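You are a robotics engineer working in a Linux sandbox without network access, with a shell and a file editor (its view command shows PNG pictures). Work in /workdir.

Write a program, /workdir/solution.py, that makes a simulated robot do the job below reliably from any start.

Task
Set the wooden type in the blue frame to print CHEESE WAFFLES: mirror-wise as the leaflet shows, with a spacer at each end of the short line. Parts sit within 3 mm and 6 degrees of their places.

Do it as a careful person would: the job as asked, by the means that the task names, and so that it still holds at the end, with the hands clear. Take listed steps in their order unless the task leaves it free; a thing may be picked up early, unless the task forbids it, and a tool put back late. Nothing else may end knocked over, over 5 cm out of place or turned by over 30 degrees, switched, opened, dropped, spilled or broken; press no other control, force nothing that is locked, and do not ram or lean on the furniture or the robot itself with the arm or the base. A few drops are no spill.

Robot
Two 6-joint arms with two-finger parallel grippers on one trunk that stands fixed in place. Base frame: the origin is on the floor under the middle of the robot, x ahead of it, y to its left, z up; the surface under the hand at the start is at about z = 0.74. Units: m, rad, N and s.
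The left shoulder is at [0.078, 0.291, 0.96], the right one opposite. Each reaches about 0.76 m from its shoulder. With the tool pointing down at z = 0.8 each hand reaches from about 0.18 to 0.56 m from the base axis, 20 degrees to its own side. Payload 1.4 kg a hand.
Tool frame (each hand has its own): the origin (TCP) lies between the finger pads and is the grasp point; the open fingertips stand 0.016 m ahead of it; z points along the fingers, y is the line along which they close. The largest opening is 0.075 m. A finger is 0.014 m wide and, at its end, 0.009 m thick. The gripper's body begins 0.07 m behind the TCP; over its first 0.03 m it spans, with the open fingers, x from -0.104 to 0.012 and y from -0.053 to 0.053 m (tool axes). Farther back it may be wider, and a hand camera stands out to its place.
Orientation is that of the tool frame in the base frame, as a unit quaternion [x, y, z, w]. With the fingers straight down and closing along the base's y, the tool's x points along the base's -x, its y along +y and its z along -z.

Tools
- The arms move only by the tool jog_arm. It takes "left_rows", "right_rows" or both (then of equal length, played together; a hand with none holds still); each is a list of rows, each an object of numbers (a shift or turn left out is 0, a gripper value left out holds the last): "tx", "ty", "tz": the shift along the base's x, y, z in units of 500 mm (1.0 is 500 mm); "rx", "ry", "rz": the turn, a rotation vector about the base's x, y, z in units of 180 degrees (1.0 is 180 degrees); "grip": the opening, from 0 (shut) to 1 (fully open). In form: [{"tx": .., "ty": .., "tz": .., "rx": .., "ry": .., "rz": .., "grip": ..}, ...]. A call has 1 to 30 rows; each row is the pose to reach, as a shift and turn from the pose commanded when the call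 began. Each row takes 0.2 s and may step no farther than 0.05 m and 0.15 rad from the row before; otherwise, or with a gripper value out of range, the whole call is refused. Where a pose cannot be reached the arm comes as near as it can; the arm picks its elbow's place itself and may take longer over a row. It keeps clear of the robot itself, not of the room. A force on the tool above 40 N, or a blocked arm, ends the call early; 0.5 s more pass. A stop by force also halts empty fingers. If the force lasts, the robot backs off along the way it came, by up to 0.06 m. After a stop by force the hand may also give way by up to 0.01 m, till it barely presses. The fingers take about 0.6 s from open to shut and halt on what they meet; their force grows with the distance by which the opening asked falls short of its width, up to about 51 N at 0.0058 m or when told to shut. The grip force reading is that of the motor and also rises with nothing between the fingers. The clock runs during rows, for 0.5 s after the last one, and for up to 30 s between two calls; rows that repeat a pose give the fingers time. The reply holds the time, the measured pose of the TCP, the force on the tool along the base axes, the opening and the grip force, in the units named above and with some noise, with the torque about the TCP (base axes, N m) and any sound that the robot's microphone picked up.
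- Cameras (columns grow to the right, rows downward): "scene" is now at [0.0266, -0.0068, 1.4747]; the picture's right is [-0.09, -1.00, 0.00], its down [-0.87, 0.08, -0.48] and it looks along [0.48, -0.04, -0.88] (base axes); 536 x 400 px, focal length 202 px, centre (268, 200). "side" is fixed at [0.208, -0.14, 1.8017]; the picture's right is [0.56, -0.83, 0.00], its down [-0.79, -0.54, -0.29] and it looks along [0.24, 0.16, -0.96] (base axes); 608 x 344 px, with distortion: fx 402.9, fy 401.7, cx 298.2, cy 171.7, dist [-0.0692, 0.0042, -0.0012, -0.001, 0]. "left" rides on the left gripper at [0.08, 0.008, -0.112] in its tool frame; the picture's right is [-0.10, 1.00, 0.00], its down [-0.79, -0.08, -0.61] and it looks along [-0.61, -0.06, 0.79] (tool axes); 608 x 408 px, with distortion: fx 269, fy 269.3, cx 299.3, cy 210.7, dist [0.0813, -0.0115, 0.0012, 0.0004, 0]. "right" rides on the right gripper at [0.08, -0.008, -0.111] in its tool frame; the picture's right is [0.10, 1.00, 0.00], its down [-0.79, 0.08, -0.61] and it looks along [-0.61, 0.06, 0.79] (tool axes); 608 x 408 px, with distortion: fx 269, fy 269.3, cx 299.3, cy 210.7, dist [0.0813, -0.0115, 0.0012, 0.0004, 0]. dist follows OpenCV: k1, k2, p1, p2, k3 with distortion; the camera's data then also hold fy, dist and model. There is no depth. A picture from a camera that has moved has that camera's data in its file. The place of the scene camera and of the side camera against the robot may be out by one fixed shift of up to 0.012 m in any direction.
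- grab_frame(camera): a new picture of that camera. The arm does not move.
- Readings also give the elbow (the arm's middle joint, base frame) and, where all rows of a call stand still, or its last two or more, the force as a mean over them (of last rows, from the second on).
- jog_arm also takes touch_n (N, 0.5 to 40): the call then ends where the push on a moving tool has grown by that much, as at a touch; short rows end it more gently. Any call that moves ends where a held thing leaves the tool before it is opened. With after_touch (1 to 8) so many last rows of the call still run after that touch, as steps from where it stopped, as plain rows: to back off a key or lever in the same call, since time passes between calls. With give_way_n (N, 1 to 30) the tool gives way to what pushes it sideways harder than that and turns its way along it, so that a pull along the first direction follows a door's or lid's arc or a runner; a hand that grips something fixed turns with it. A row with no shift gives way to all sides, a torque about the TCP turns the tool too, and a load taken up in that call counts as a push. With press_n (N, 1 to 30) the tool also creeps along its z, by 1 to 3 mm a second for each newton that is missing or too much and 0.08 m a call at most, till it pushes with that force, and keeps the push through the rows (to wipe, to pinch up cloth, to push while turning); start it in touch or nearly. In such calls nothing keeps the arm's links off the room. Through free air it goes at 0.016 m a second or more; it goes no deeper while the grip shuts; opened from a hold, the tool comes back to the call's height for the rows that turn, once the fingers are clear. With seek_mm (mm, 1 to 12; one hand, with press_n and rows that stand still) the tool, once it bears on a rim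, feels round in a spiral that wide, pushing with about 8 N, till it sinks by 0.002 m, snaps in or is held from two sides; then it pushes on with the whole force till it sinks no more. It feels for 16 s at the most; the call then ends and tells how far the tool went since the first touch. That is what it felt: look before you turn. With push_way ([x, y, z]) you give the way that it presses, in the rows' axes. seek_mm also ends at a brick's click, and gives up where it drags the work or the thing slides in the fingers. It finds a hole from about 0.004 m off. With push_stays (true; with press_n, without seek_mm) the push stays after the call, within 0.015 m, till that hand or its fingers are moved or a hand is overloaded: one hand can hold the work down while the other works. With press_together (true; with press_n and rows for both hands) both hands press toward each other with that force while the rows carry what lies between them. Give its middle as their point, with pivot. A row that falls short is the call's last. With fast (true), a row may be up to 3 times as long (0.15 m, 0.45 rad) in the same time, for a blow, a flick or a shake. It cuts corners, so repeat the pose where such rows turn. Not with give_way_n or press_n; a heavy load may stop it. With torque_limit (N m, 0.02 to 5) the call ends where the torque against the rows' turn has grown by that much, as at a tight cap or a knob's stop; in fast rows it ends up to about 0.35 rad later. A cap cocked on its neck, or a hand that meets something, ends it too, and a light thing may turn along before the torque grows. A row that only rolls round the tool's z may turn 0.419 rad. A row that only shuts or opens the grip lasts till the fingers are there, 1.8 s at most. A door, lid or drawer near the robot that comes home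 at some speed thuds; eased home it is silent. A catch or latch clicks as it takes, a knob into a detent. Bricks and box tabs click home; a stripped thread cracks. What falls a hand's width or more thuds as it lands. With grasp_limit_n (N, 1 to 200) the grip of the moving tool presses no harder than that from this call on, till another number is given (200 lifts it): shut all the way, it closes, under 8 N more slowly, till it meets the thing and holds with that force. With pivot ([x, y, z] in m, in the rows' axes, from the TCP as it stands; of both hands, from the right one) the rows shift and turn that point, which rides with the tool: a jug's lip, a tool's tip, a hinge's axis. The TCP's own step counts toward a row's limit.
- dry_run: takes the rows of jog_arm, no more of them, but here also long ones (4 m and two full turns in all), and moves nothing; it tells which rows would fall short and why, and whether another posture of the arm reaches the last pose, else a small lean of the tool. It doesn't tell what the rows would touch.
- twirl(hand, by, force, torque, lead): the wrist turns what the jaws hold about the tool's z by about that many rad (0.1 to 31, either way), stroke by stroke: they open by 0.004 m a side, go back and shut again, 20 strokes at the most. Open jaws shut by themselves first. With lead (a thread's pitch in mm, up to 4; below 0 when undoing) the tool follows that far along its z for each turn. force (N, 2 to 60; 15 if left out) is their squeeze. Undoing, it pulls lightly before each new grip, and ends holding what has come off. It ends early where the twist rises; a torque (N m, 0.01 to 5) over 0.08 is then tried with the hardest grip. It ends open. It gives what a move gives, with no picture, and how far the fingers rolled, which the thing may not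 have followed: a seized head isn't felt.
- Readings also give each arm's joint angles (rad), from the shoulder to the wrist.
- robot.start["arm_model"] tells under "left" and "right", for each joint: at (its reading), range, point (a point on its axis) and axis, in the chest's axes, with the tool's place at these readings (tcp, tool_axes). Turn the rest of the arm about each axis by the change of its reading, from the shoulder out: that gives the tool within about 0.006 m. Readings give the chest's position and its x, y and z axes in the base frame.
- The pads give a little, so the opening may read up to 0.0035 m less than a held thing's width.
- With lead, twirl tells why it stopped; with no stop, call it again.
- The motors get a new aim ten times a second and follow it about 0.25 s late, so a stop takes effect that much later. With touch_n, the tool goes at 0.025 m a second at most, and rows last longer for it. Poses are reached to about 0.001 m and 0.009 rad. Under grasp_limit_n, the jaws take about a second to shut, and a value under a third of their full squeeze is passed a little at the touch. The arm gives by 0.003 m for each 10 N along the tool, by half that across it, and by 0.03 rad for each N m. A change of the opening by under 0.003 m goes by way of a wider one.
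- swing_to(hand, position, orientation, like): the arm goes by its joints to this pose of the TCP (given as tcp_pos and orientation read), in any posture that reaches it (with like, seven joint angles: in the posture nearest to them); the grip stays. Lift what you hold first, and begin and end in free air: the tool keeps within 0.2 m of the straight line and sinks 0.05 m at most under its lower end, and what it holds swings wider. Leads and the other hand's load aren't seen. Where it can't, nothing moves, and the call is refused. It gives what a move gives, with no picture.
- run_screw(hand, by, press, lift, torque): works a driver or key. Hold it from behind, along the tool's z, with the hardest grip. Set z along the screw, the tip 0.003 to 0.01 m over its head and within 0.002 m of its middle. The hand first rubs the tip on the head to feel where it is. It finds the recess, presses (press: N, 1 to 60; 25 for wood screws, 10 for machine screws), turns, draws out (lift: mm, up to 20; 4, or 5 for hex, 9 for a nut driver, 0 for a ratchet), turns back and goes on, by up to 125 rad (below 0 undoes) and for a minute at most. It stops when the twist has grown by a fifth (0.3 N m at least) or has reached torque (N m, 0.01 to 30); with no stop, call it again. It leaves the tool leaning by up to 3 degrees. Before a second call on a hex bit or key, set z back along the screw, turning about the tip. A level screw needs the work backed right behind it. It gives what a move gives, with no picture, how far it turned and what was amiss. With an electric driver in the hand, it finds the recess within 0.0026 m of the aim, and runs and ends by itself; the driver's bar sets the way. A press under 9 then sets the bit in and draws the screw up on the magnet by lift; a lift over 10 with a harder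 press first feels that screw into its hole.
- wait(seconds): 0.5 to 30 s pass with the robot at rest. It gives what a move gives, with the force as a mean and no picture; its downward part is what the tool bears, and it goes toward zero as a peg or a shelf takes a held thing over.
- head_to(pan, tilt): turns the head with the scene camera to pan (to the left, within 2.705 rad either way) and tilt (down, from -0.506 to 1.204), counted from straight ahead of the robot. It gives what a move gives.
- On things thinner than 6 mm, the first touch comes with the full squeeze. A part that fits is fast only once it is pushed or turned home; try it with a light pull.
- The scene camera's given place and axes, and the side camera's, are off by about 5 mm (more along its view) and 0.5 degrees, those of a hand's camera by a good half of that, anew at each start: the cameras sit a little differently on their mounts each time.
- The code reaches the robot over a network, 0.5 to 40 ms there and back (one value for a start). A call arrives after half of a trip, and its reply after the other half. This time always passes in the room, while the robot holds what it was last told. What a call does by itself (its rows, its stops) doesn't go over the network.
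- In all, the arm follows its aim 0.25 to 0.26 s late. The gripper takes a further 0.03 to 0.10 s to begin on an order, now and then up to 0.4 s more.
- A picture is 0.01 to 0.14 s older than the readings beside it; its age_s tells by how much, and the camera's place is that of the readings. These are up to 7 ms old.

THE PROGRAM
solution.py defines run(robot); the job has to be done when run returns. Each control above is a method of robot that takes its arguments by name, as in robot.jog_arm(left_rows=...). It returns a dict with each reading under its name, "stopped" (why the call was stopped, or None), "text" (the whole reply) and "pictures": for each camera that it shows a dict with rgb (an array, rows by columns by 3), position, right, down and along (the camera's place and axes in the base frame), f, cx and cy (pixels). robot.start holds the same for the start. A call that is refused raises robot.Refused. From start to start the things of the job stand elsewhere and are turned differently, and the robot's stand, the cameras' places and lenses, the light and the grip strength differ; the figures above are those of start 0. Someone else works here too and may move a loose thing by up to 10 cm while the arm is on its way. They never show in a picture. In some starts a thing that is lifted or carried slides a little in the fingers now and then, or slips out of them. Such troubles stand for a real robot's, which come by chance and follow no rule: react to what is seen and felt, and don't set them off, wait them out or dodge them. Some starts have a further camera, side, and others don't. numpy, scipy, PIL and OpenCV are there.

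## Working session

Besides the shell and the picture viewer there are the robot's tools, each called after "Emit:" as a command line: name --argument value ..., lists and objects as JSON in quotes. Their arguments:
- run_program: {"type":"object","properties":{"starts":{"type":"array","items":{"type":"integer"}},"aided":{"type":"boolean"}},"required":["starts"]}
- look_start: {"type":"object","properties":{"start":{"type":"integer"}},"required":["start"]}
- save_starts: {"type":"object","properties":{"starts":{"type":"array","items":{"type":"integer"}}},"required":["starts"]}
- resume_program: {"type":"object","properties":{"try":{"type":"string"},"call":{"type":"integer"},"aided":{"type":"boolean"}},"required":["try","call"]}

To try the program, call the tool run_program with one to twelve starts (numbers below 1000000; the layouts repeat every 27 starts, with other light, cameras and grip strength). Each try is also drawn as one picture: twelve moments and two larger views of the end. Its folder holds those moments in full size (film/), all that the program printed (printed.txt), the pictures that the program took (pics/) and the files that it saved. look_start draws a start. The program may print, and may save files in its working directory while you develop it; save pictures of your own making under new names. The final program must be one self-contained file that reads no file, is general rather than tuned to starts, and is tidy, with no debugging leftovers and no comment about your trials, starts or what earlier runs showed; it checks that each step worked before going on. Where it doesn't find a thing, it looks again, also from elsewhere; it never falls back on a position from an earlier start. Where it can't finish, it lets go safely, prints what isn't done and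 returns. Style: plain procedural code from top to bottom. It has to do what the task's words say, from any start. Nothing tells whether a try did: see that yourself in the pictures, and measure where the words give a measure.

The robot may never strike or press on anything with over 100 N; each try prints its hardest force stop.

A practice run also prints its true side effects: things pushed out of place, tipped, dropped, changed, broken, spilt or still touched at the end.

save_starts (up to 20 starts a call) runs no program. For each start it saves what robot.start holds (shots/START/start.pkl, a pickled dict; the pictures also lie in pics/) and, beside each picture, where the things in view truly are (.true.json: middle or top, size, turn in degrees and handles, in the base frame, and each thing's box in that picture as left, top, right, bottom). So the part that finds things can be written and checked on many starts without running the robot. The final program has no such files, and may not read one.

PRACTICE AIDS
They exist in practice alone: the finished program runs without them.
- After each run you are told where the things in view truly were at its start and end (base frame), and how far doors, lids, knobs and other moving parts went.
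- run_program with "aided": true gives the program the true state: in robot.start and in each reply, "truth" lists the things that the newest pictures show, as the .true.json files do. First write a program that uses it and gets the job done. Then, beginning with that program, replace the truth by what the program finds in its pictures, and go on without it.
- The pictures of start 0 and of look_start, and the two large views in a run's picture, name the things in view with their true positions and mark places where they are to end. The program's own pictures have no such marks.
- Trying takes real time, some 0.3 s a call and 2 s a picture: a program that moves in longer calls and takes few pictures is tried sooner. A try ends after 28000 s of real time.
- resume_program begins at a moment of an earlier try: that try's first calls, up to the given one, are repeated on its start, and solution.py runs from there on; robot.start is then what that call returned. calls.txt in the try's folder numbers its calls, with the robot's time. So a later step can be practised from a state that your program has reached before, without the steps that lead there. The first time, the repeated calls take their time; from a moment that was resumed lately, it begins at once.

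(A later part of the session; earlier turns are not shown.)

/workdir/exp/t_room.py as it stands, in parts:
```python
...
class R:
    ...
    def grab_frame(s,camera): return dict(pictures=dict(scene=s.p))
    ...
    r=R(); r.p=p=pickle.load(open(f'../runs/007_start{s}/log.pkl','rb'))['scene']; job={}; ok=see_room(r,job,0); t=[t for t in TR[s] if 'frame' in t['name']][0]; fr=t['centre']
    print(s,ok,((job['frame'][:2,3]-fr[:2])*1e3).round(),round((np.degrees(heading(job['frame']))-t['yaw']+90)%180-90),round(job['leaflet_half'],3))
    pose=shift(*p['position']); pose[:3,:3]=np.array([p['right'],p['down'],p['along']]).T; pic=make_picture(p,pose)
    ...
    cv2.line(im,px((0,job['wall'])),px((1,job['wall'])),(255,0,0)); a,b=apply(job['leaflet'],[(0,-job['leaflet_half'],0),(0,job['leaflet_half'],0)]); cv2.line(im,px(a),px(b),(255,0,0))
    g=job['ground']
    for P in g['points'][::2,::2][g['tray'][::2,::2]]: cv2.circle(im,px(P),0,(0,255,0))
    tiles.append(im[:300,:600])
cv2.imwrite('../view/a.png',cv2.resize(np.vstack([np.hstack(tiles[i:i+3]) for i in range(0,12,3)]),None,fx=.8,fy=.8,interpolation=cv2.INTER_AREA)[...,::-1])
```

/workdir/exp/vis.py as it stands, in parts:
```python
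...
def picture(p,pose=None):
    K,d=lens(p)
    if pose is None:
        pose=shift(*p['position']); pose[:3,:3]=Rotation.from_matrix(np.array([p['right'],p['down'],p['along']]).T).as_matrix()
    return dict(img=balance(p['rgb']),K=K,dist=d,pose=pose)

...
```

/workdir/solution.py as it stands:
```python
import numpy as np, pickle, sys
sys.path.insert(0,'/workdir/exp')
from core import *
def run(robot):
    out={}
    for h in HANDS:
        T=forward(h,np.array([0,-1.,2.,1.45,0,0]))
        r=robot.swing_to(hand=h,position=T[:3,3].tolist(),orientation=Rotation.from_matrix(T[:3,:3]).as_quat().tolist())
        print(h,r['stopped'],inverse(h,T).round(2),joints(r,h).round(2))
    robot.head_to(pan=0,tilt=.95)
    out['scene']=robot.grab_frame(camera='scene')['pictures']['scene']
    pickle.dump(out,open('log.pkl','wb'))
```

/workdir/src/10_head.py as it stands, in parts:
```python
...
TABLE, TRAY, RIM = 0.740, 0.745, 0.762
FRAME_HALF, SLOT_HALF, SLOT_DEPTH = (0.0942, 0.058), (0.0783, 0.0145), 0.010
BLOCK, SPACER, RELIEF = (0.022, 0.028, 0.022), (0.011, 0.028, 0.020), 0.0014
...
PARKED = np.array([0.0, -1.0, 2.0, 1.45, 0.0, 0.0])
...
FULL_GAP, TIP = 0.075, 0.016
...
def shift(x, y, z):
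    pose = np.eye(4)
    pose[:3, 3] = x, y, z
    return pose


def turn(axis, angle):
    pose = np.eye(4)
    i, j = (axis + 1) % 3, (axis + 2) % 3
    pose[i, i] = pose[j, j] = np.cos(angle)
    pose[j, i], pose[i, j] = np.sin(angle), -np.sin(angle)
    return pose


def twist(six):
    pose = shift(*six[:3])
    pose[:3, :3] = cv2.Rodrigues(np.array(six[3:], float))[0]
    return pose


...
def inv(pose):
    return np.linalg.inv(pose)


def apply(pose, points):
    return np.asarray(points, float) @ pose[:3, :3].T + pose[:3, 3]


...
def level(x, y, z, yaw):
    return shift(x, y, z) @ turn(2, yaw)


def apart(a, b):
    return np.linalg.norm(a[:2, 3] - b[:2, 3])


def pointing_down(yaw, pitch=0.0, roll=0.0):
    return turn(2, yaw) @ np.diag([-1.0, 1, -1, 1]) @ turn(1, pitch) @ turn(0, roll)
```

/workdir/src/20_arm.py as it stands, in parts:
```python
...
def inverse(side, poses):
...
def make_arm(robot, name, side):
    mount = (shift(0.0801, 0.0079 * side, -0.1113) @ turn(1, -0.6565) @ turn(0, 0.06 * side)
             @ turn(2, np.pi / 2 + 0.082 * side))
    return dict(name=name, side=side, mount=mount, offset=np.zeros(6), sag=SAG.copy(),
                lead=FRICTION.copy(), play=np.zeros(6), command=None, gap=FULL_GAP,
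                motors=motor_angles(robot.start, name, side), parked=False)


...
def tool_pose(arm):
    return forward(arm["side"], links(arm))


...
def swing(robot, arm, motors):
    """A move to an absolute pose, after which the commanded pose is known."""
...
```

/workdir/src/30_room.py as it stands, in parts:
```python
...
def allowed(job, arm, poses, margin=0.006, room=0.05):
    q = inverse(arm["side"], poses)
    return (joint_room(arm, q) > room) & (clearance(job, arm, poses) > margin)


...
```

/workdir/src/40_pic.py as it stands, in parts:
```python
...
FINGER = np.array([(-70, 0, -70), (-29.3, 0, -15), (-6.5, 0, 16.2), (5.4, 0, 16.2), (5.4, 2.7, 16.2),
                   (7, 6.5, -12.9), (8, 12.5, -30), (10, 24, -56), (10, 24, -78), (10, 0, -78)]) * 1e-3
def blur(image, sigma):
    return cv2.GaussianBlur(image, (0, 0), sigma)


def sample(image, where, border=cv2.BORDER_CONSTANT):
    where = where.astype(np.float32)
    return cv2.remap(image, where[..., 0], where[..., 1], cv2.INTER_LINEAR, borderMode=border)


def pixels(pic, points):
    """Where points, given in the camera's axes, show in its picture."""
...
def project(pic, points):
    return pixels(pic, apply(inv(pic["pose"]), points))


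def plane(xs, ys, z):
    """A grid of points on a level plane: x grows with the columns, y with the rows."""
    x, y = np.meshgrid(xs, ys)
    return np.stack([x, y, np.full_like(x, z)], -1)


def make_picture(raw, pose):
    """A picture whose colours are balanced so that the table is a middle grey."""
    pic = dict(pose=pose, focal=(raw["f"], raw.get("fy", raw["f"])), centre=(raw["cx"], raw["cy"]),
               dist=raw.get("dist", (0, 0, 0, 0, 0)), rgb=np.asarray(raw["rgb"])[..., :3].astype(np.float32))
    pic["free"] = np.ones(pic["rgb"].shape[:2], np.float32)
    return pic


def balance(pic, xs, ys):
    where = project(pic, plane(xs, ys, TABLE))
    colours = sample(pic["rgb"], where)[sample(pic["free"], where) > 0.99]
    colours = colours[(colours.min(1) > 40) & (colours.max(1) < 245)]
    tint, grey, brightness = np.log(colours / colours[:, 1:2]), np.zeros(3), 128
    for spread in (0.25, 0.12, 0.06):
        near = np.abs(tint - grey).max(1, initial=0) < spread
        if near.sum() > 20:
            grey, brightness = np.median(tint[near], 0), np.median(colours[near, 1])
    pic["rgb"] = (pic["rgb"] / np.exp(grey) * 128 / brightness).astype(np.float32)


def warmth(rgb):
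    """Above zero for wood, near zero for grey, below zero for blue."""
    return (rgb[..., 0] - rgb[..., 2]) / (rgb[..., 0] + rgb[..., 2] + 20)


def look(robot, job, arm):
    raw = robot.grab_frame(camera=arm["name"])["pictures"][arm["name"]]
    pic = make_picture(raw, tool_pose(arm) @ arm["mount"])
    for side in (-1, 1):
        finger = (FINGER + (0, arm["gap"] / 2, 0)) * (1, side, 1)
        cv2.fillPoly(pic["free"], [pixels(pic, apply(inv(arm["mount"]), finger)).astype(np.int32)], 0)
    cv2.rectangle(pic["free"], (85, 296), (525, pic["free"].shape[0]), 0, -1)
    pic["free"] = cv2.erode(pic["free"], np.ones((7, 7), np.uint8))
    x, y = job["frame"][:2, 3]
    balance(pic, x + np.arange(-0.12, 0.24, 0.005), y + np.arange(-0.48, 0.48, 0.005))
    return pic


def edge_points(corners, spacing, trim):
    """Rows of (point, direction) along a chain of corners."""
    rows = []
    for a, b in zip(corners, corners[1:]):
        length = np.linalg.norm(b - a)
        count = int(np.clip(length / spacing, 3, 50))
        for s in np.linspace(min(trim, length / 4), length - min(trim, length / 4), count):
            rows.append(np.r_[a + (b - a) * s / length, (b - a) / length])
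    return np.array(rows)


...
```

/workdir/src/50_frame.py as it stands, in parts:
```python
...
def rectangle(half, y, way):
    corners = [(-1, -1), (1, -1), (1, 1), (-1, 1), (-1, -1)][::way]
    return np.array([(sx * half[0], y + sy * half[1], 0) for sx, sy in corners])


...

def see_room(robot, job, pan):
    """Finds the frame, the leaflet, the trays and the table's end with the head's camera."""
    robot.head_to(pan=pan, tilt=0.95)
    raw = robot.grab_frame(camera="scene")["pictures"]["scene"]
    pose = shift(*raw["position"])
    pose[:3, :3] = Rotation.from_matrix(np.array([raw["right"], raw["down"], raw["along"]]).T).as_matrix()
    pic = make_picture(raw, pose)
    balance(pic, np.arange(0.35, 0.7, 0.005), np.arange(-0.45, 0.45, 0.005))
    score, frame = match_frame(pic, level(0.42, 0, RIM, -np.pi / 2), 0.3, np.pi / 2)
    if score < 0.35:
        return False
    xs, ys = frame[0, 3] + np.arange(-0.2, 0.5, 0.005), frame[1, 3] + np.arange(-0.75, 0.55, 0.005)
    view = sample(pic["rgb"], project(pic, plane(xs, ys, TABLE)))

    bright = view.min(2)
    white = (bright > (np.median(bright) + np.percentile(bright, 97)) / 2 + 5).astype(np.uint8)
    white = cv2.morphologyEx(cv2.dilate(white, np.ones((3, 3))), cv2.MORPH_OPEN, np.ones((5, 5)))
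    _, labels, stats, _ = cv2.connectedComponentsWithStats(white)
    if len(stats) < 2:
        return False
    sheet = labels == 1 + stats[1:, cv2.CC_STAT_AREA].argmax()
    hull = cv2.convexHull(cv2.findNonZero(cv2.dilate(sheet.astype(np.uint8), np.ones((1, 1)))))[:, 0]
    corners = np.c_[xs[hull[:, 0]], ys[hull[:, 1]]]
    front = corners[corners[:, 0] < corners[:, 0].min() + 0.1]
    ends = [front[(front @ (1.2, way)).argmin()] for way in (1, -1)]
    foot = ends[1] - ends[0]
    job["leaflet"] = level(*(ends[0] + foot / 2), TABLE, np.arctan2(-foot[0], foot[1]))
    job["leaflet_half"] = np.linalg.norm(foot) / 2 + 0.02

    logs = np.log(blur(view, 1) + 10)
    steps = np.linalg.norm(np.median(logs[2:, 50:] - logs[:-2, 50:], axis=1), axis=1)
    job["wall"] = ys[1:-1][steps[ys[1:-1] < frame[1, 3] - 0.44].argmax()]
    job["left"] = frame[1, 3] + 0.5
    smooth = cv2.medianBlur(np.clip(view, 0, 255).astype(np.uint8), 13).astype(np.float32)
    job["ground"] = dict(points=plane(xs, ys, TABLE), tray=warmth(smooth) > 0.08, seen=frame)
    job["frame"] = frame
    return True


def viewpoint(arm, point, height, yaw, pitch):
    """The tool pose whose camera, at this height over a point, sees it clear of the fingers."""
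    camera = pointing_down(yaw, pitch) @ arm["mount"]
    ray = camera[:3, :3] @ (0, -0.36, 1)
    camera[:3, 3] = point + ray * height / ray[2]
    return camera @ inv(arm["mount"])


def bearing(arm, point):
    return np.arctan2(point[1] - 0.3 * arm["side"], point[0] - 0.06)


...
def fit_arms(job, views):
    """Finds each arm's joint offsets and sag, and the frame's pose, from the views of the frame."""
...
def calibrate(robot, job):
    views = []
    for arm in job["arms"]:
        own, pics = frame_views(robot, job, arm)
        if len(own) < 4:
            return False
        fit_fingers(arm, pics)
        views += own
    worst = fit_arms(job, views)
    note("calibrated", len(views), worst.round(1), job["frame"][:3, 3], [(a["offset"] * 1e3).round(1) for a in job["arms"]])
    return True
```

View /workdir/view/a.png

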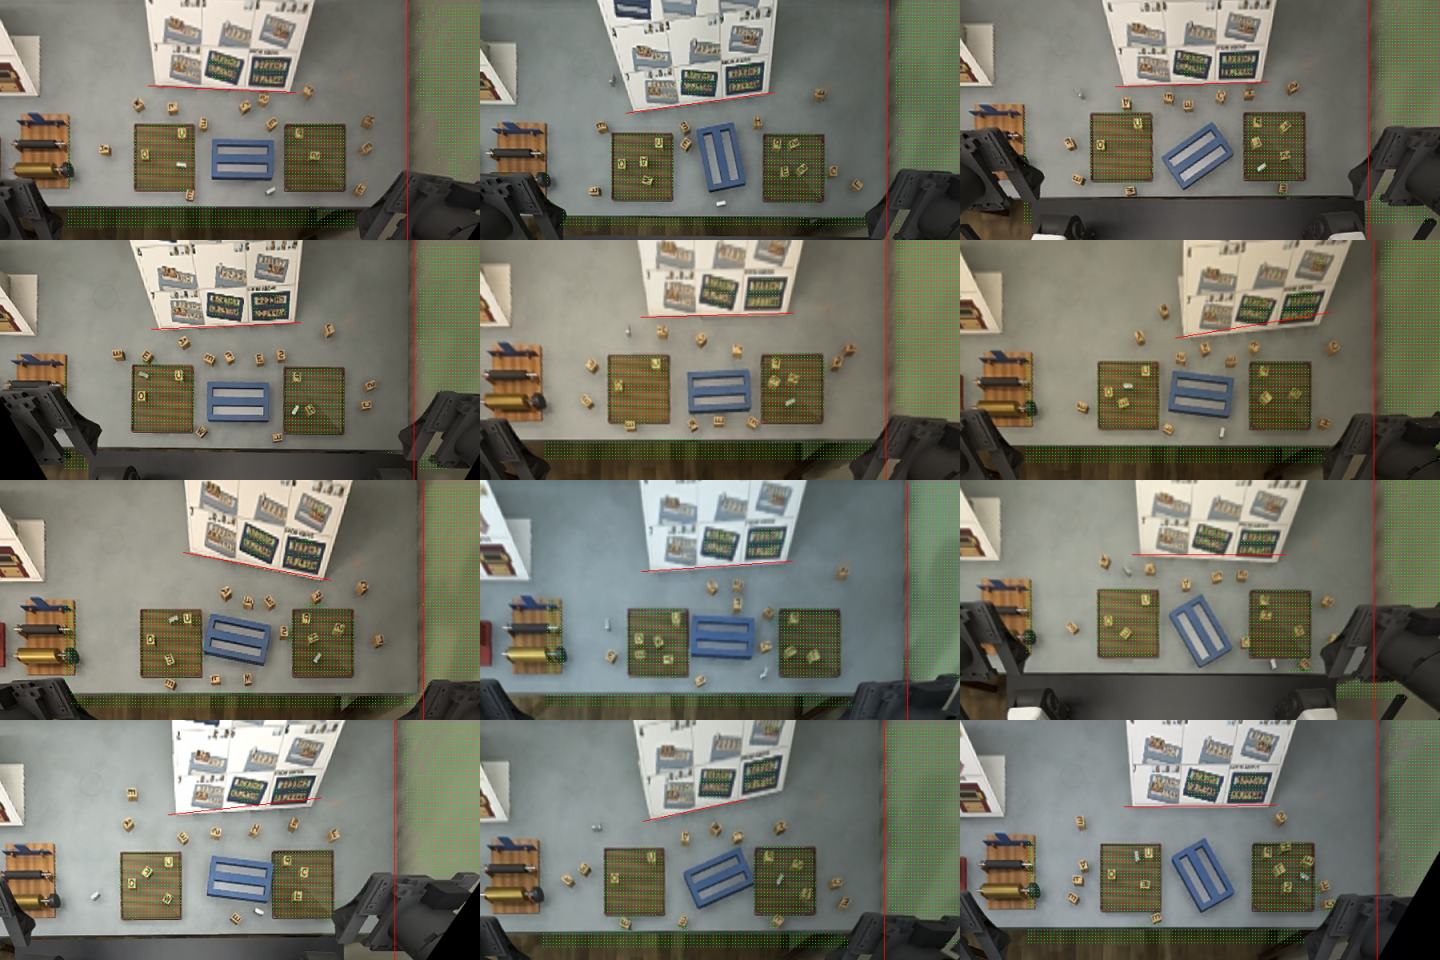

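```bash
cd /workdir/src; df -h /workdir | tail -1; ls ../runs/006_start0/pics | head -5; python3 - <<'E'
s=open('50_frame.py').read()
a=s.index("    bright = view.min(2)"); b=s.index("    corners = np.c_[xs")
s=s[:a]+'''    bright = view.min(2)
    white = bright > (np.median(bright) + np.percentile(bright, 97)) / 2 + 5
    printed = (warmth(view) < -0.1) & ~within(frame, plane(xs, ys, TABLE), np.add(FRAME_HALF, 0.03))
    paper = cv2.morphologyEx((white | printed).astype(np.uint8), cv2.MORPH_CLOSE, np.ones((6, 6)))
    _, labels, stats, _ = cv2.connectedComponentsWithStats(cv2.morphologyEx(paper, cv2.MORPH_OPEN, np.ones((5, 5))))
    if len(stats) < 2:
        return False
    hull = cv2.convexHull(cv2.findNonZero(np.uint8(labels == 1 + stats[1:, cv2.CC_STAT_AREA].argmax())))[:, 0]
'''+s[b:]
s=s.replace('''    corners = np.c_[xs[hull[:, 0]], ys[hull[:, 1]]]
    front = corners[corners[:, 0] < corners[:, 0].min() + 0.1]
    ends = [front[(front @ (1.2, way)).argmin()] for way in (1, -1)]
''','''    corners = np.c_[xs[hull[:, 0]] - 0.005, ys[hull[:, 1]]]
    ends = [corners[(corners @ (1.2, way)).argmin()] for way in (1, -1)]
''')
s=s.replace('''    job["ground"] = dict(points=plane(xs, ys, TABLE), tray=warmth(smooth) > 0.08, seen=frame)
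''','''    job["ground"], job["trays"] = plane(xs, ys, TABLE), warmth(smooth) > 0.08
''')
s=s.replace('''    worst = fit_arms(job, views)
''','''    first = job["frame"]
    worst = fit_arms(job, views)
    error = np.r_[job["frame"][:2, 3] - first[:2, 3], 0]
    if np.linalg.norm(error) < 0.03:
        job.update(leaflet=shift(*error) @ job["leaflet"], ground=job["ground"] + error, wall=job["wall"] + error[1])
''')
open('50_frame.py','w').write(s)
s=open('10_head.py').read()
s=s.replace('''def pointing_down(''','''def within(pose, points, half):
    return (np.abs(apply(inv(pose), points)[..., :2]) < half).all(-1)


def pointing_down(''')
open('10_head.py','w').write(s)
s=open('40_pic.py').read()
a=s.index("def look("); b=s.index("def edge_points")
s=s[:a]+'''def hand_picture(arm, raw, gap):
    pic = make_picture(raw, tool_pose(arm) @ arm["mount"])
    for side in (-1, 1):
        finger = (FINGER + (0, gap / 2, 0)) * (1, side, 1)
        cv2.fillPoly(pic["free"], [pixels(pic, apply(inv(arm["mount"]), finger)).astype(np.int32)], 0)
    cv2.rectangle(pic["free"], (85, 296), (525, pic["free"].shape[0]), 0, -1)
    pic["free"] = cv2.erode(pic["free"], np.ones((7, 7), np.uint8))
    return pic


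def look(robot, job, arm):
    pic = hand_picture(arm, robot.grab_frame(camera=arm["name"])["pictures"][arm["name"]], arm["gap"])
    x, y = job["frame"][:2, 3]
    balance(pic, x + np.arange(-0.12, 0.24, 0.005), y + np.arange(-0.48, 0.48, 0.005))
    keep("look", arm=arm, job=job, pic=pic)
    return pic


'''+s[b:]
s=s.replace('''    """A picture whose colours are balanced so that the table is a middle grey."""
''','')
s=s.replace('''def balance(pic, xs, ys):
''','''def balance(pic, xs, ys):
    """Scales the colours so that the table, seen at these places, is a middle grey."""
''')
open('40_pic.py','w').write(s)
E
cat > 60_parts.py <<'E'

# ---------------------------------------------------------------- the type

def arc(x, y, wide, tall, first, last, pieces):
    return [(x + wide * np.cos(a), y + tall * np.sin(a)) for a in np.radians(np.linspace(first, last, pieces + 1))]


# The middle lines of the letters' strokes (mm), as they print. O, P and U are spare type.
GLYPHS = {
    "A": [[(-7.1, -9.2), (-0.8, 9.2)], [(0.8, 9.2), (7.1, -9.2)], [(-4, -4.6), (4, -4.6)]],
    "C": [arc(0.7, 0, 6.7, 9.4, 45, 315, 12)],
    "E": [[(5.5, 9.4), (-5.5, 9.4), (-5.5, -9.4), (5.5, -9.4)], [(-5.5, 0), (3.1, 0)]],
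    "F": [[(5.5, 9.4), (-5.5, 9.4), (-5.5, -9.4)], [(-5.5, 0), (3.1, 0)]],
    "H": [[(-5.8, 9.4), (-5.8, -9.4)], [(5.8, 9.4), (5.8, -9.4)], [(-5.8, 0), (5.8, 0)]],
    "L": [[(-5.5, 9.4), (-5.5, -9.4), (5.5, -9.4)]],
    "O": [arc(0, 0, 6.7, 9.4, 0, 360, 16)],
    "P": [[(-5.5, -9.4), (-5.5, 9.4)] + arc(0.6, 4.2, 5.2, 5.2, 90, -90, 7) + [(-5.5, -1)]],
    "S": [arc(0, 4.8, 5.3, 4.6, 35, 255, 7) + arc(0, -4.8, 5.3, 4.6, 75, -145, 7)],
    "U": [[(-6, 9.4)] + arc(0, -3, 6, 6.4, 180, 360, 7) + [(6, 9.4)]],
    "W": [[(-7.8, 9.2), (-4.3, -9.2)], [(-3.9, -9.2), (0, 7), (3.9, -9.2)], [(4.3, -9.2), (7.8, 9.2)]],
}
EITHER_WAY = "HS_"
FACES = [(1, 3, 7, 5), (0, 2, 6, 4), (2, 3, 7, 6), (0, 1, 5, 4), (4, 5, 7, 6), (0, 1, 3, 2)]
NORMALS = np.array([(1, 0, 0), (-1, 0, 0), (0, 1, 0), (0, -1, 0), (0, 0, 1), (0, 0, -1)])
FINE = 4


def make_shape(size, lines):
    """A part's corners, and its mirrored letter as a set of prisms."""
    corners = np.array([(x, y, z) for z in (0, 1) for y in (-0.5, 0.5) for x in (-0.5, 0.5)]) * size
    prisms, stretch = [], 1.17
    for line in lines:
        points = np.array(line) * (-1e-3, 1e-3 / stretch)
        for a, b in zip(points, points[1:]):
            along = (b - a) / np.linalg.norm(b - a) * 0.00165
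            across, cap = along[::-1] * (-1, 1), along * (1 if np.linalg.norm(b - a) > 0.005 else 0.3)
            quad = np.array([a - cap + across, b + cap + across, b + cap - across, a - cap - across]) * (1, stretch)
            prisms.append([(x, y, z) for z in (size[2], size[2] + RELIEF) for x, y in quad])
    return dict(size=size, corners=corners, letter=np.array(prisms).reshape(-1, 8, 3))


SHAPES = {"_": make_shape(SPACER, []), **{kind: make_shape(BLOCK, lines) for kind, lines in GLYPHS.items()}}


def blot(polygons, yaw):
    """Polygons, turned by yaw, drawn on a 37 x 37 grid of millimetres."""
    image = np.zeros((37 * FINE, 37 * FINE), np.float32)
    for polygon in polygons:
        at = (apply(turn(2, yaw), polygon)[:, :2] * 1000 + 18.5) * FINE - 0.5
        cv2.fillConvexPoly(image, np.round(at * 16).astype(np.int32), 1, shift=4)
    return cv2.resize(image, (37, 37), interpolation=cv2.INTER_AREA)


def make_templates():
    yaws = np.radians(np.arange(0, 360, 6))
    faces = np.array([blot([SHAPES["L"]["corners"][list(FACES[4])] * 0.93], yaw).ravel() > 0.9 for yaw in yaws])
    inks = np.array([[-blur(blot(SHAPES[kind]["letter"][:, 4:], yaw), 0.7).ravel() for yaw in yaws] for kind in GLYPHS])
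    inks = (inks - (inks * faces).sum(-1, keepdims=True) / faces.sum(-1, keepdims=True)) * faces
    return yaws, faces.astype(np.float32), (inks / np.linalg.norm(inks, axis=-1, keepdims=True)).astype(np.float32)


YAWS, FACE_MASKS, INKS = make_templates()


def woody(rgb):
    return (warmth(rgb) > 0.1) & (rgb[..., 1] > 0.7 * rgb[..., 0]) & (rgb[..., 0] > 75)


def read_letters(pic, centre, half, z):
    """The letters that show on a level plane around a centre, as (score, kind, pose of the top)."""
    xs, ys = (np.arange(c - h, c + h, 0.001) for c, h in zip(centre, half))
    where = project(pic, plane(xs, ys, z))
    view = sample(pic["rgb"], where)
    hidden = cv2.blur(1 - sample(pic["free"], where), (21, 21))
    likely = (cv2.blur(woody(view).astype(np.float32), (19, 19)) > 0.22) & (hidden < 0.08)
    likely &= np.pad(np.ones(np.array(likely.shape) - 38, bool), 19)
    rows, columns = np.nonzero(likely & (np.add.outer(np.arange(len(ys)), np.arange(len(xs))) % 2 == 0))
    windows = np.lib.stride_tricks.sliding_window_view(view[..., 0].copy(), (37, 37))
    hits = []
    for first in range(0, len(rows), 2000):
        r, c = rows[first:first + 2000], columns[first:first + 2000]
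        patches = windows[r - 18, c - 18].reshape(len(r), -1)
        count = FACE_MASKS.sum(1)
        variance = patches**2 @ FACE_MASKS.T - (patches @ FACE_MASKS.T)**2 / count + 60 * count
        scores = (patches @ INKS.reshape(-1, 37 * 37).T).reshape(len(r), -1, len(YAWS)) / np.sqrt(variance)[:, None]
        flat = scores.reshape(len(r), -1)
        hits += [(flat[i].max(), flat[i].argmax(), xs[c[i]], ys[r[i]]) for i in np.flatnonzero(flat.max(1) > 0.6)]
    letters = []
    for score, index, x, y in sorted(hits, reverse=True):
        top = level(x, y, z, YAWS[index % len(YAWS)])
        if all(apart(top, other) > 0.018 for _, _, other in letters):
            letters.append((score, list(GLYPHS)[index // len(YAWS)], top))
    return letters


def draw(pic, shape, pose, box):
    """Numbers the part's faces, its letter's flanks and its letter's top, FINE times finer than the picture."""
    left, top, width, height = box
    labels = np.zeros((height * FINE, width * FINE), np.uint8)
    corners, prisms = (np.round(((pixels(pic, apply(pose, shape[key])) - (left, top) + 0.5) * FINE - 0.5) * 16)
                       .astype(np.int32) for key in ("corners", "letter"))
    eye = inv(pose)[:3, 3]
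    for index, face in enumerate(FACES):
        if (eye - shape["corners"][face[0]]) @ NORMALS[index] > 0:
            cv2.fillConvexPoly(labels, corners[list(face)], index + 1, shift=4)
    if eye[2] > shape["size"][2]:
        for prism in prisms:
            cv2.fillConvexPoly(labels, cv2.convexHull(prism), 7, shift=4)
        for prism in prisms:
            cv2.fillConvexPoly(labels, prism[4:], 8, shift=4)
    return labels


def shrink(image, sigma):
    return blur(cv2.resize(image, None, fx=1 / FINE, fy=1 / FINE, interpolation=cv2.INTER_AREA), sigma)


def compare(pic, shape, pose, soft):
    """Colours a drawing of the part from the picture, and tells what the drawing leaves unexplained."""
    at, pad = pixels(pic, apply(pose, shape["corners"])), int(8 + 3 * soft)
    low = np.maximum(np.floor(at.min(0)).astype(int) - pad, 0)
    high = np.minimum(np.ceil(at.max(0)).astype(int) + pad, pic["free"].shape[::-1])
    if (high - low).min() < 2 * pad or (high - low).max() > 260:
        return None
    box, cut = (*low, *(high - low)), np.s_[low[1]:high[1], low[0]:high[0]]
    image, sigma = blur(pic["rgb"][cut], max(soft, 0.1)), np.hypot(soft, 0.6)
    labels = draw(pic, shape, pose, box)
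    shown = 1 + np.flatnonzero(np.bincount(labels.ravel())[1:] > 20)
    if not len(shown):
        return None
    cover = np.stack([shrink(np.float32(labels == label), sigma) for label in shown], -1)
    inside = cover.sum(-1)
    if (inside * pic["free"][cut]).sum() < 0.4 * inside.sum():
        return None
    outside = np.float32(blur(inside, 1 + soft / 2) < 0.03) + np.float32(1e-6)
    ground = blur(image * outside[..., None], 2.5 + soft) / blur(outside, 2.5 + soft)[..., None]
    weight = ((blur(inside, 1) > 0.03) * pic["free"][cut]).ravel()
    flat = cover.reshape(inside.size, -1)
    slopes = [(flat * (ramp[:, None] - ramp @ flat / flat.sum(0)))[:, shown < 7]
              for ramp in np.indices(inside.shape).reshape(2, -1) / 30]
    basis, target = np.hstack([flat] + slopes), (image - ground * (1 - inside)[..., None]).reshape(-1, 3)
    damping = np.diag(np.r_[np.full(len(shown), 0.01), np.full(basis.shape[1] - len(shown), 0.5)])
    colours = np.linalg.solve((basis.T * weight) @ basis + damping, (basis.T * weight) @ target)
    palette = np.zeros((256, 1, 4), np.float32)
    palette[shown, 0] = np.c_[colours[:len(shown)], np.ones(len(shown))]

    def paint(other):
        painted = shrink(cv2.LUT(cv2.merge([draw(pic, shape, other, box)] * 4), palette), sigma)
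        return (painted[..., :3] + ground * (1 - painted[..., 3:])).reshape(-1, 3)

    return dict(miss=target - basis @ colours, weight=weight, paint=paint, palette=palette[:9, 0, :3],
                bare=(image - ground).reshape(-1, 3))


def fit_part(pic, kind, guess, spread, softs=(2, 1.2, 0.6, 0, 0)):
    """Moves a part from a guessed pose till its drawing matches the picture. The spread says how far
    it may be off, along and about its own axes."""
    shape, x, spread = SHAPES[kind], np.zeros(6), np.array(spread)
    top = shift(0, 0, shape["size"][2])
    start = inv(pic["pose"]) @ guess @ top
    nudges = np.diag(np.repeat((0.002, 0.1), 3) * start[2, 3])
    for soft in softs:
        match = compare(pic, shape, start @ twist(x) @ inv(top), soft)
        if match is None:
            return None
        slopes = np.stack([(match["paint"](start @ twist(x + nudge) @ inv(top))
                            - match["paint"](start @ twist(x - nudge) @ inv(top))) / (2 * nudge.sum())
                           for nudge in nudges], -1)
        error, weight = (match["miss"]**2).sum(1), match["weight"]
        noise = 6 * max(np.median(error[weight > 0]), 12)
        weighted = (slopes * (weight / (noise + error) / (1 + soft**2))[:, None, None]).reshape(-1, 6)
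        information = weighted.T @ slopes.reshape(-1, 6) + np.diag(spread**-2.0)
        x = x + np.linalg.solve(information, weighted.T @ match["miss"].ravel() - x / spread**2)
    explained = 1 - (error @ weight) / ((match["bare"]**2).sum(1) @ weight + 1)
    return dict(pose=pic["pose"] @ start @ twist(x) @ inv(top), explained=explained, palette=match["palette"],
                rms=np.sqrt(error @ weight / weight.sum() / 3))

E
cat > 70_survey.py <<'E'

# ---------------------------------------------------------------- finding the parts

def on_table(job, points):
    """Whether points lie where loose parts can be: on the table, outside the leaflet."""
    behind, along, _ = np.moveaxis(apply(inv(job["leaflet"]), points), -1, 0)
    x, y = points[..., 0] - job["frame"][0, 3], points[..., 1]
    return (((behind < -0.008) | (np.abs(along) > job["leaflet_half"] + 0.3 * behind))
            & (x > -0.19) & (x < 0.36) & (y > job["wall"] + 0.02) & (y < job["left"] + 0.02))


def covering_views(robot, job, arm, cells, times):
    """A few tool poses from which the camera sees each of the cells so many times, nearly from above."""
    pic = hand_picture(arm, robot.start["pictures"][arm["name"]], FULL_GAP)
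    free = cv2.erode(pic["free"], np.ones((25, 25), np.uint8), borderValue=0)
    aims = cells[np.linspace(0, len(cells) - 1, min(len(cells), 25)).astype(int)]
    stances = list(itertools.product((0.3, 0.25), (-1.75, -1.3, 0, 1.3, 1.75), (0.3, 0.1, -0.1), (-0.35, 0, 0.35)))
    poses = np.array([viewpoint(arm, aim, height, bearing(arm, aim) + yaw, pitch, roll)
                      for aim in aims for height, yaw, pitch, roll in stances])
    poses = poses[allowed(job, arm, poses, 0.025, 0.08) & (poses[:, 2, 3] > RIM + 0.06)]
    if not len(poses):
        return []
    cameras = poses @ arm["mount"]
    rays = cells - cameras[:, None, :3, 3]
    length = np.linalg.norm(rays, axis=-1)
    seen = (sample(free, pixels(pic, rays @ cameras[:, :3, :3])) > 0.99) & (length < 0.4) & (-rays[..., 2] > 0.74 * length)
    need, chosen = np.full(len(cells), float(times)), []
    while len(chosen) < 12:
        gains = seen @ need**2
        if gains.max() <= 0.012 * len(cells) * times:
            break
        chosen.append(poses[gains.argmax()])
        need = np.maximum(need - seen[gains.argmax()], 0)
        seen[np.linalg.norm(cameras[:, :3, 3] - cameras[gains.argmax(), :3, 3], axis=1) < 0.05] = False
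    return sorted(chosen, key=lambda pose: inverse(arm["side"], pose)[5])


def survey(robot, job):
    cells = plane(job["frame"][0, 3] + np.arange(-0.14, 0.29, 0.02), np.arange(-0.8, 0.7, 0.02), RIM).reshape(-1, 3)
    cells = cells[on_table(job, cells) & (np.abs(cells[:, 1] - job["frame"][1, 3]) < 0.47)]
    for arm in job["arms"][::-1]:
        own = cells[cells[:, 1] * arm["side"] >= 0]
        for pose in covering_views(robot, job, arm, own, 2):
            if go(robot, job, arm, pose, FULL_GAP):
                pic = look(robot, job, arm)
                note("survey", arm["name"], pose[:3, 3])

E
cat > 90_run.py <<'E'

def run(robot):
    arms = [make_arm(robot, "left", 1), make_arm(robot, "right", -1)]
    job = dict(arms=arms, parts=[])
    for arm in arms:
        swing(robot, arm, PARKED)
        arm["parked"] = True
    if not any(see_room(robot, job, pan) for pan in (0, 0.3, -0.3)):
        return
    calibrate(robot, job)
    survey(robot, job)
E
python3 - <<'E'
s=open('50_frame.py').read()
s=s.replace("def viewpoint(arm, point, height, yaw, pitch):","def viewpoint(arm, point, height, yaw, pitch, roll=0.0):").replace("pointing_down(yaw, pitch) @ arm","pointing_down(yaw, pitch, roll) @ arm")
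open('50_frame.py','w').write(s)
E
cat > ../exp/devtail.py <<'E'


# ---- development harness
import copy as _copy, pickle as _pickle, time as _time, os as _os, traceback as _tb
np.set_printoptions(precision=4, suppress=True, linewidth=220, legacy='1.25')
_LOG, _KEPT, _CLOCK = [], [], [0, 0.0]
def note(*a):
    print(f"[{_CLOCK[0]} {_CLOCK[1]:.0f}s]", *[round(float(x), 4) if isinstance(x, (float, np.floating)) else x for x in a], flush=True)
def keep(tag, **k):
    if 'pic' in k: k['pic'] = {a: b for a, b in k['pic'].items() if a not in ('rgb', 'free')}
    if 'job' in k: k['job'] = {a: b for a, b in k['job'].items() if a not in ('ground', 'trays', 'arms')}
    _KEPT.append(dict(_copy.deepcopy(k), tag=tag, call=_CLOCK[0]))
class _Rec:
    def __init__(s, r): s.r = r; s.start = r.start; s.Refused = r.Refused
    def __getattr__(s, n):
        def f(**k):
            _CLOCK[0] += 1
            try: out = getattr(s.r, n)(**k)
            except s.Refused as e:
                _LOG.append((n, k, str(e))); note('REFUSED', n, e); raise
            _CLOCK[1] = out.get('time_s', _CLOCK[1])
            _LOG.append((n, k, dict({a: b for a, b in out.items() if a != 'text'}, pictures={c: {a: b for a, b in p.items() if a != 'rgb'} for c, p in out.get('pictures', {}).items()})))
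            if out.get('stopped'): note('STOPPED', n, out['stopped'])
            return out
        return f
_run = run
def run(robot):
    t = _time.process_time()
    try: _run(_Rec(robot))
    finally:
        note('cpu', _time.process_time() - t)
        if not _os.environ.get('REPLAY'): _pickle.dump(dict(start=robot.start, log=_LOG, kept=_KEPT), open('log.pkl', 'wb'))
E
cat > ../build.py <<'E'
import glob,sys,re
src=''.join(open(f).read() for f in sorted(glob.glob('/workdir/src/[0-9]*.py')))
if sys.argv[1]=='dev': src+=open('/workdir/exp/devtail.py').read()
else: src=''.join(l for l in src.splitlines(True) if not re.match(r'\s*(note|keep)\(',l) and not l.rstrip().endswith('# dev'))
src=re.sub(r'\n{4,}','\n\n\n',src)
open(sys.argv[2] if len(sys.argv)>2 else '/workdir/solution.py','w').write(src); compile(src,'s','exec'); print(src.count('\n'),'lines')
E
cd ..; python3 build.py dev; cd exp; sed -i "s/g=job\['ground'\]//; s/g\['points'\]/job['ground']/; s/g\['tray'\]/job['trays']/; s/\[1-5\]/[1-7]/" t_room.py; python3 t_room.py | awk '{printf "%s; ", $0}'
```

```text
/dev/vda        252G  2.4G   79G   3% /
000_left.json
000_left.png
000_right.json
000_right.png
000_scene.json
878 lines
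1 True [-9. -4.] 0 0.233; 4 True [-2. -2.] -1 0.229; 5 True [4. 8.] -1 0.236; 8 True [-14.   7.] -1 0.228; 9 True [15.  6.] -4 0.243; 10 True [6. 1.] 0 0.261; 12 True [-10.   7.] 0 0.229; 15 True [-4. -2.] 2 0.25; 16 True [20.  1.] 0 0.25; 17 True [-5.  5.] 1 0.236; 22 True [-8. 10.] 1 0.245; 24 True [ 3. -4.] 1 0.233; 
```

View /workdir/view/a.png

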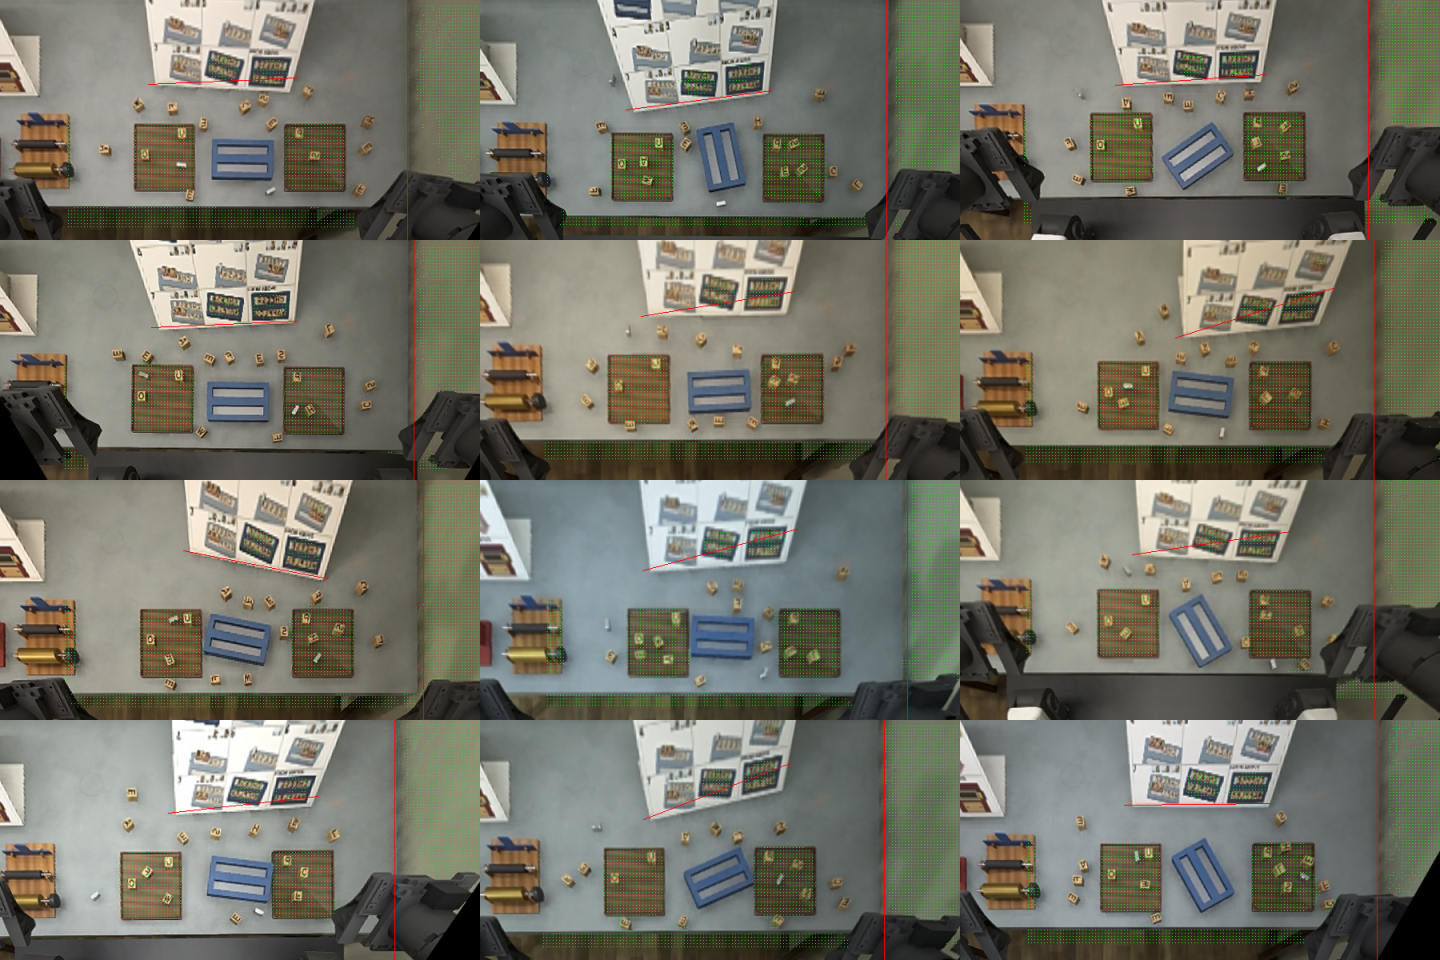

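```bash
cd /workdir/src; python3 - <<'E'
s=open('50_frame.py').read()
a=s.index("    bright = view.min(2)"); b=s.index("    logs = np.log")
s=s[:a]+'''    score, job["leaflet"] = match_leaflet(pic, frame)
    note("leaflet", score)
    if score < 0.25:
        return False
'''+s[b:]
s=s.replace('''def see_room(''','''def match_leaflet(pic, frame):
    """The line along which bare table gives way to white paper: the foot of the leaflet."""
    xs, ys, best = np.arange(0.05, 0.42, 0.003), np.arange(-0.5, 0.5, 0.005), (-np.inf, None)
    for yaw in np.arange(-0.35, 0.351, 0.015):
        axes = level(frame[0, 3], frame[1, 3], TABLE, yaw)
        bright = sample(pic["rgb"], project(pic, apply(axes, plane(xs, ys, 0)))).min(2)
        bare = cv2.erode(np.float32(np.abs(bright - 120) < 32), np.ones((1, 5)))
        rise = np.clip((bright[:, 6:] - bright[:, 2:-4] - 6) / 20, 0, 1) * bare[:, :-6]
        scores = cv2.blur(rise, (1, int(2 * LEAFLET_HALF / 0.005)), borderType=cv2.BORDER_CONSTANT)
        scores = blur(scores, 1)
        row, column = np.unravel_index(scores.argmax(), scores.shape)
        if scores.max() > best[0]:
            best = scores.max(), axes @ shift(xs[column + 4], ys[row], 0)
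    return best


def see_room(''')
open('50_frame.py','w').write(s)
for f in('30_room.py','70_survey.py'):
    s=open(f).read().replace('job["leaflet_half"]','LEAFLET_HALF').replace("np.abs(along) - LEAFLET_HALF,","np.abs(along) - LEAFLET_HALF - 0.02,"); open(f,'w').write(s)
s=open('10_head.py').read().replace("\nUPPER,","LEAFLET_HALF = 0.21\n\nUPPER,",1); open('10_head.py','w').write(s)
E
cd ../exp; sed -i "s/job\['leaflet_half'\]/LEAFLET_HALF/g; s/^TR=/note=lambda *a:print(round(a[1],2),end=' ')\nTR=/; s/fx=.8,fy=.8/fx=.65,fy=.65/" t_room.py; python3 t_room.py | awk '{printf "%s %s; ", $2, $1}'
```

```text
1 0.8; 4 0.88; 5 0.76; 8 0.87; 9 0.95; 10 0.45; 12 0.81; 15 0.97; 16 0.76; 17 0.59; 22 0.81; 24 0.89; 
```

View /workdir/view/a.png

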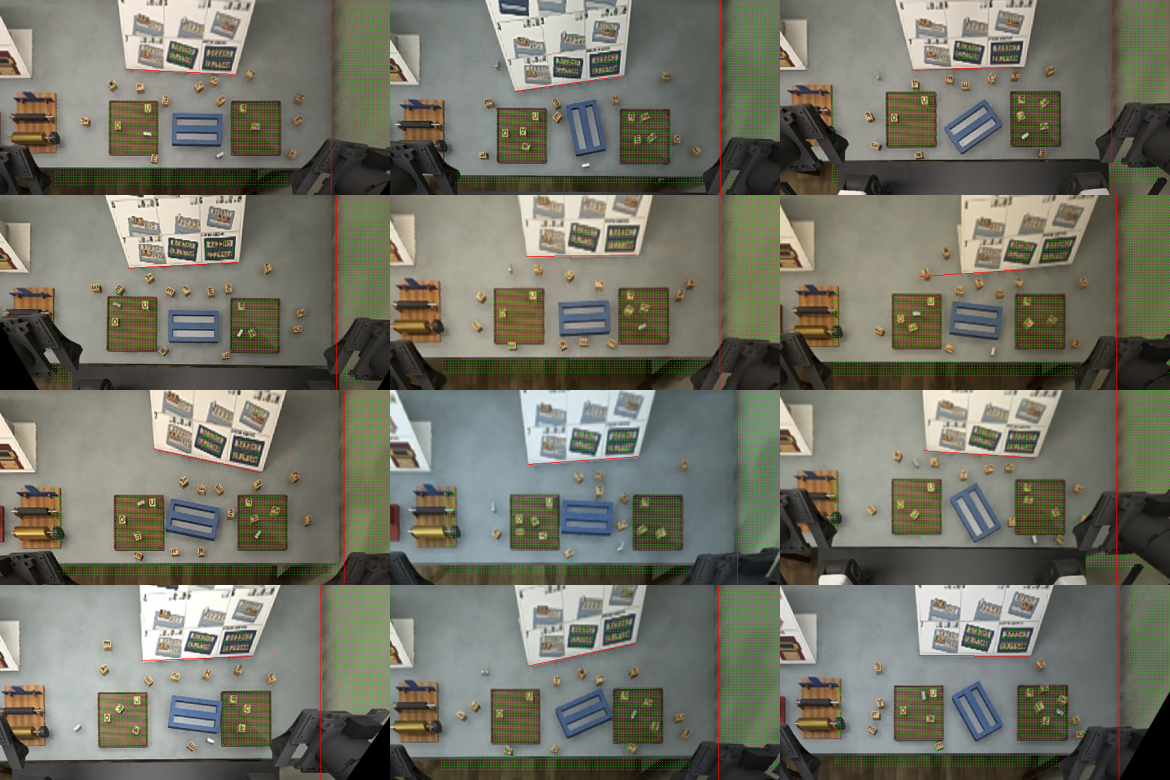

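```bash
cd /workdir/src; python3 - <<'E'
s=open('50_frame.py').read()
s=s.replace('''        bright = sample(pic["rgb"], project(pic, apply(axes, plane(xs, ys, 0)))).min(2)
        bare = cv2.erode(np.float32(np.abs(bright - 120) < 32), np.ones((1, 5)))
        rise = np.clip((bright[:, 6:] - bright[:, 2:-4] - 6) / 20, 0, 1) * bare[:, :-6]
''','''        view = sample(pic["rgb"], project(pic, apply(axes, plane(xs, ys, 0))))
        bright = view.mean(2) + 1
        bare = cv2.erode(np.float32((np.abs(bright - 112) < 45) & (np.abs(warmth(view)) < 0.12)), np.ones((1, 5)))
        rise = np.clip((bright[:, 6:] / bright[:, 2:-4] - 1.03) / 0.15, 0, 1) * bare[:, :-6]
''')
open('50_frame.py','w').write(s)
E
cd ../exp; sed -i "s/round(LEAFLET_HALF,3)/(job['leaflet'][:2,3]-fr[:2]).round(3),round(np.degrees(heading(job['leaflet'])))/" t_room.py; python3 t_room.py; cd ..; python3 build.py dev
```

```text
0.88 1 True [-9. -4.] 0 [0.224 0.059] -3
0.94 4 True [-2. -2.] -1 [0.179 0.06 ] 8
0.91 5 True [4. 8.] -1 [0.24  0.029] 1
0.93 8 True [-14.   7.] -1 [0.232 0.046] 3
0.97 9 True [15.  6.] -4 [0.266 0.014] 1
0.93 10 True [6. 1.] 0 [ 0.214 -0.157] 5
0.94 12 True [-10.   7.] 0 [ 0.232 -0.046] -12
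0.98 15 True [-4. -2.] 2 [0.229 0.009] 4
0.95 16 True [20.  1.] 0 [ 0.255 -0.026] -3
0.92 17 True [-5.  5.] 1 [ 0.217 -0.008] 3
0.96 22 True [-8. 10.] 1 [0.233 0.013] 13
0.96 24 True [ 3. -4.] 1 [ 0.23 -0.  ] 0
886 lines
```

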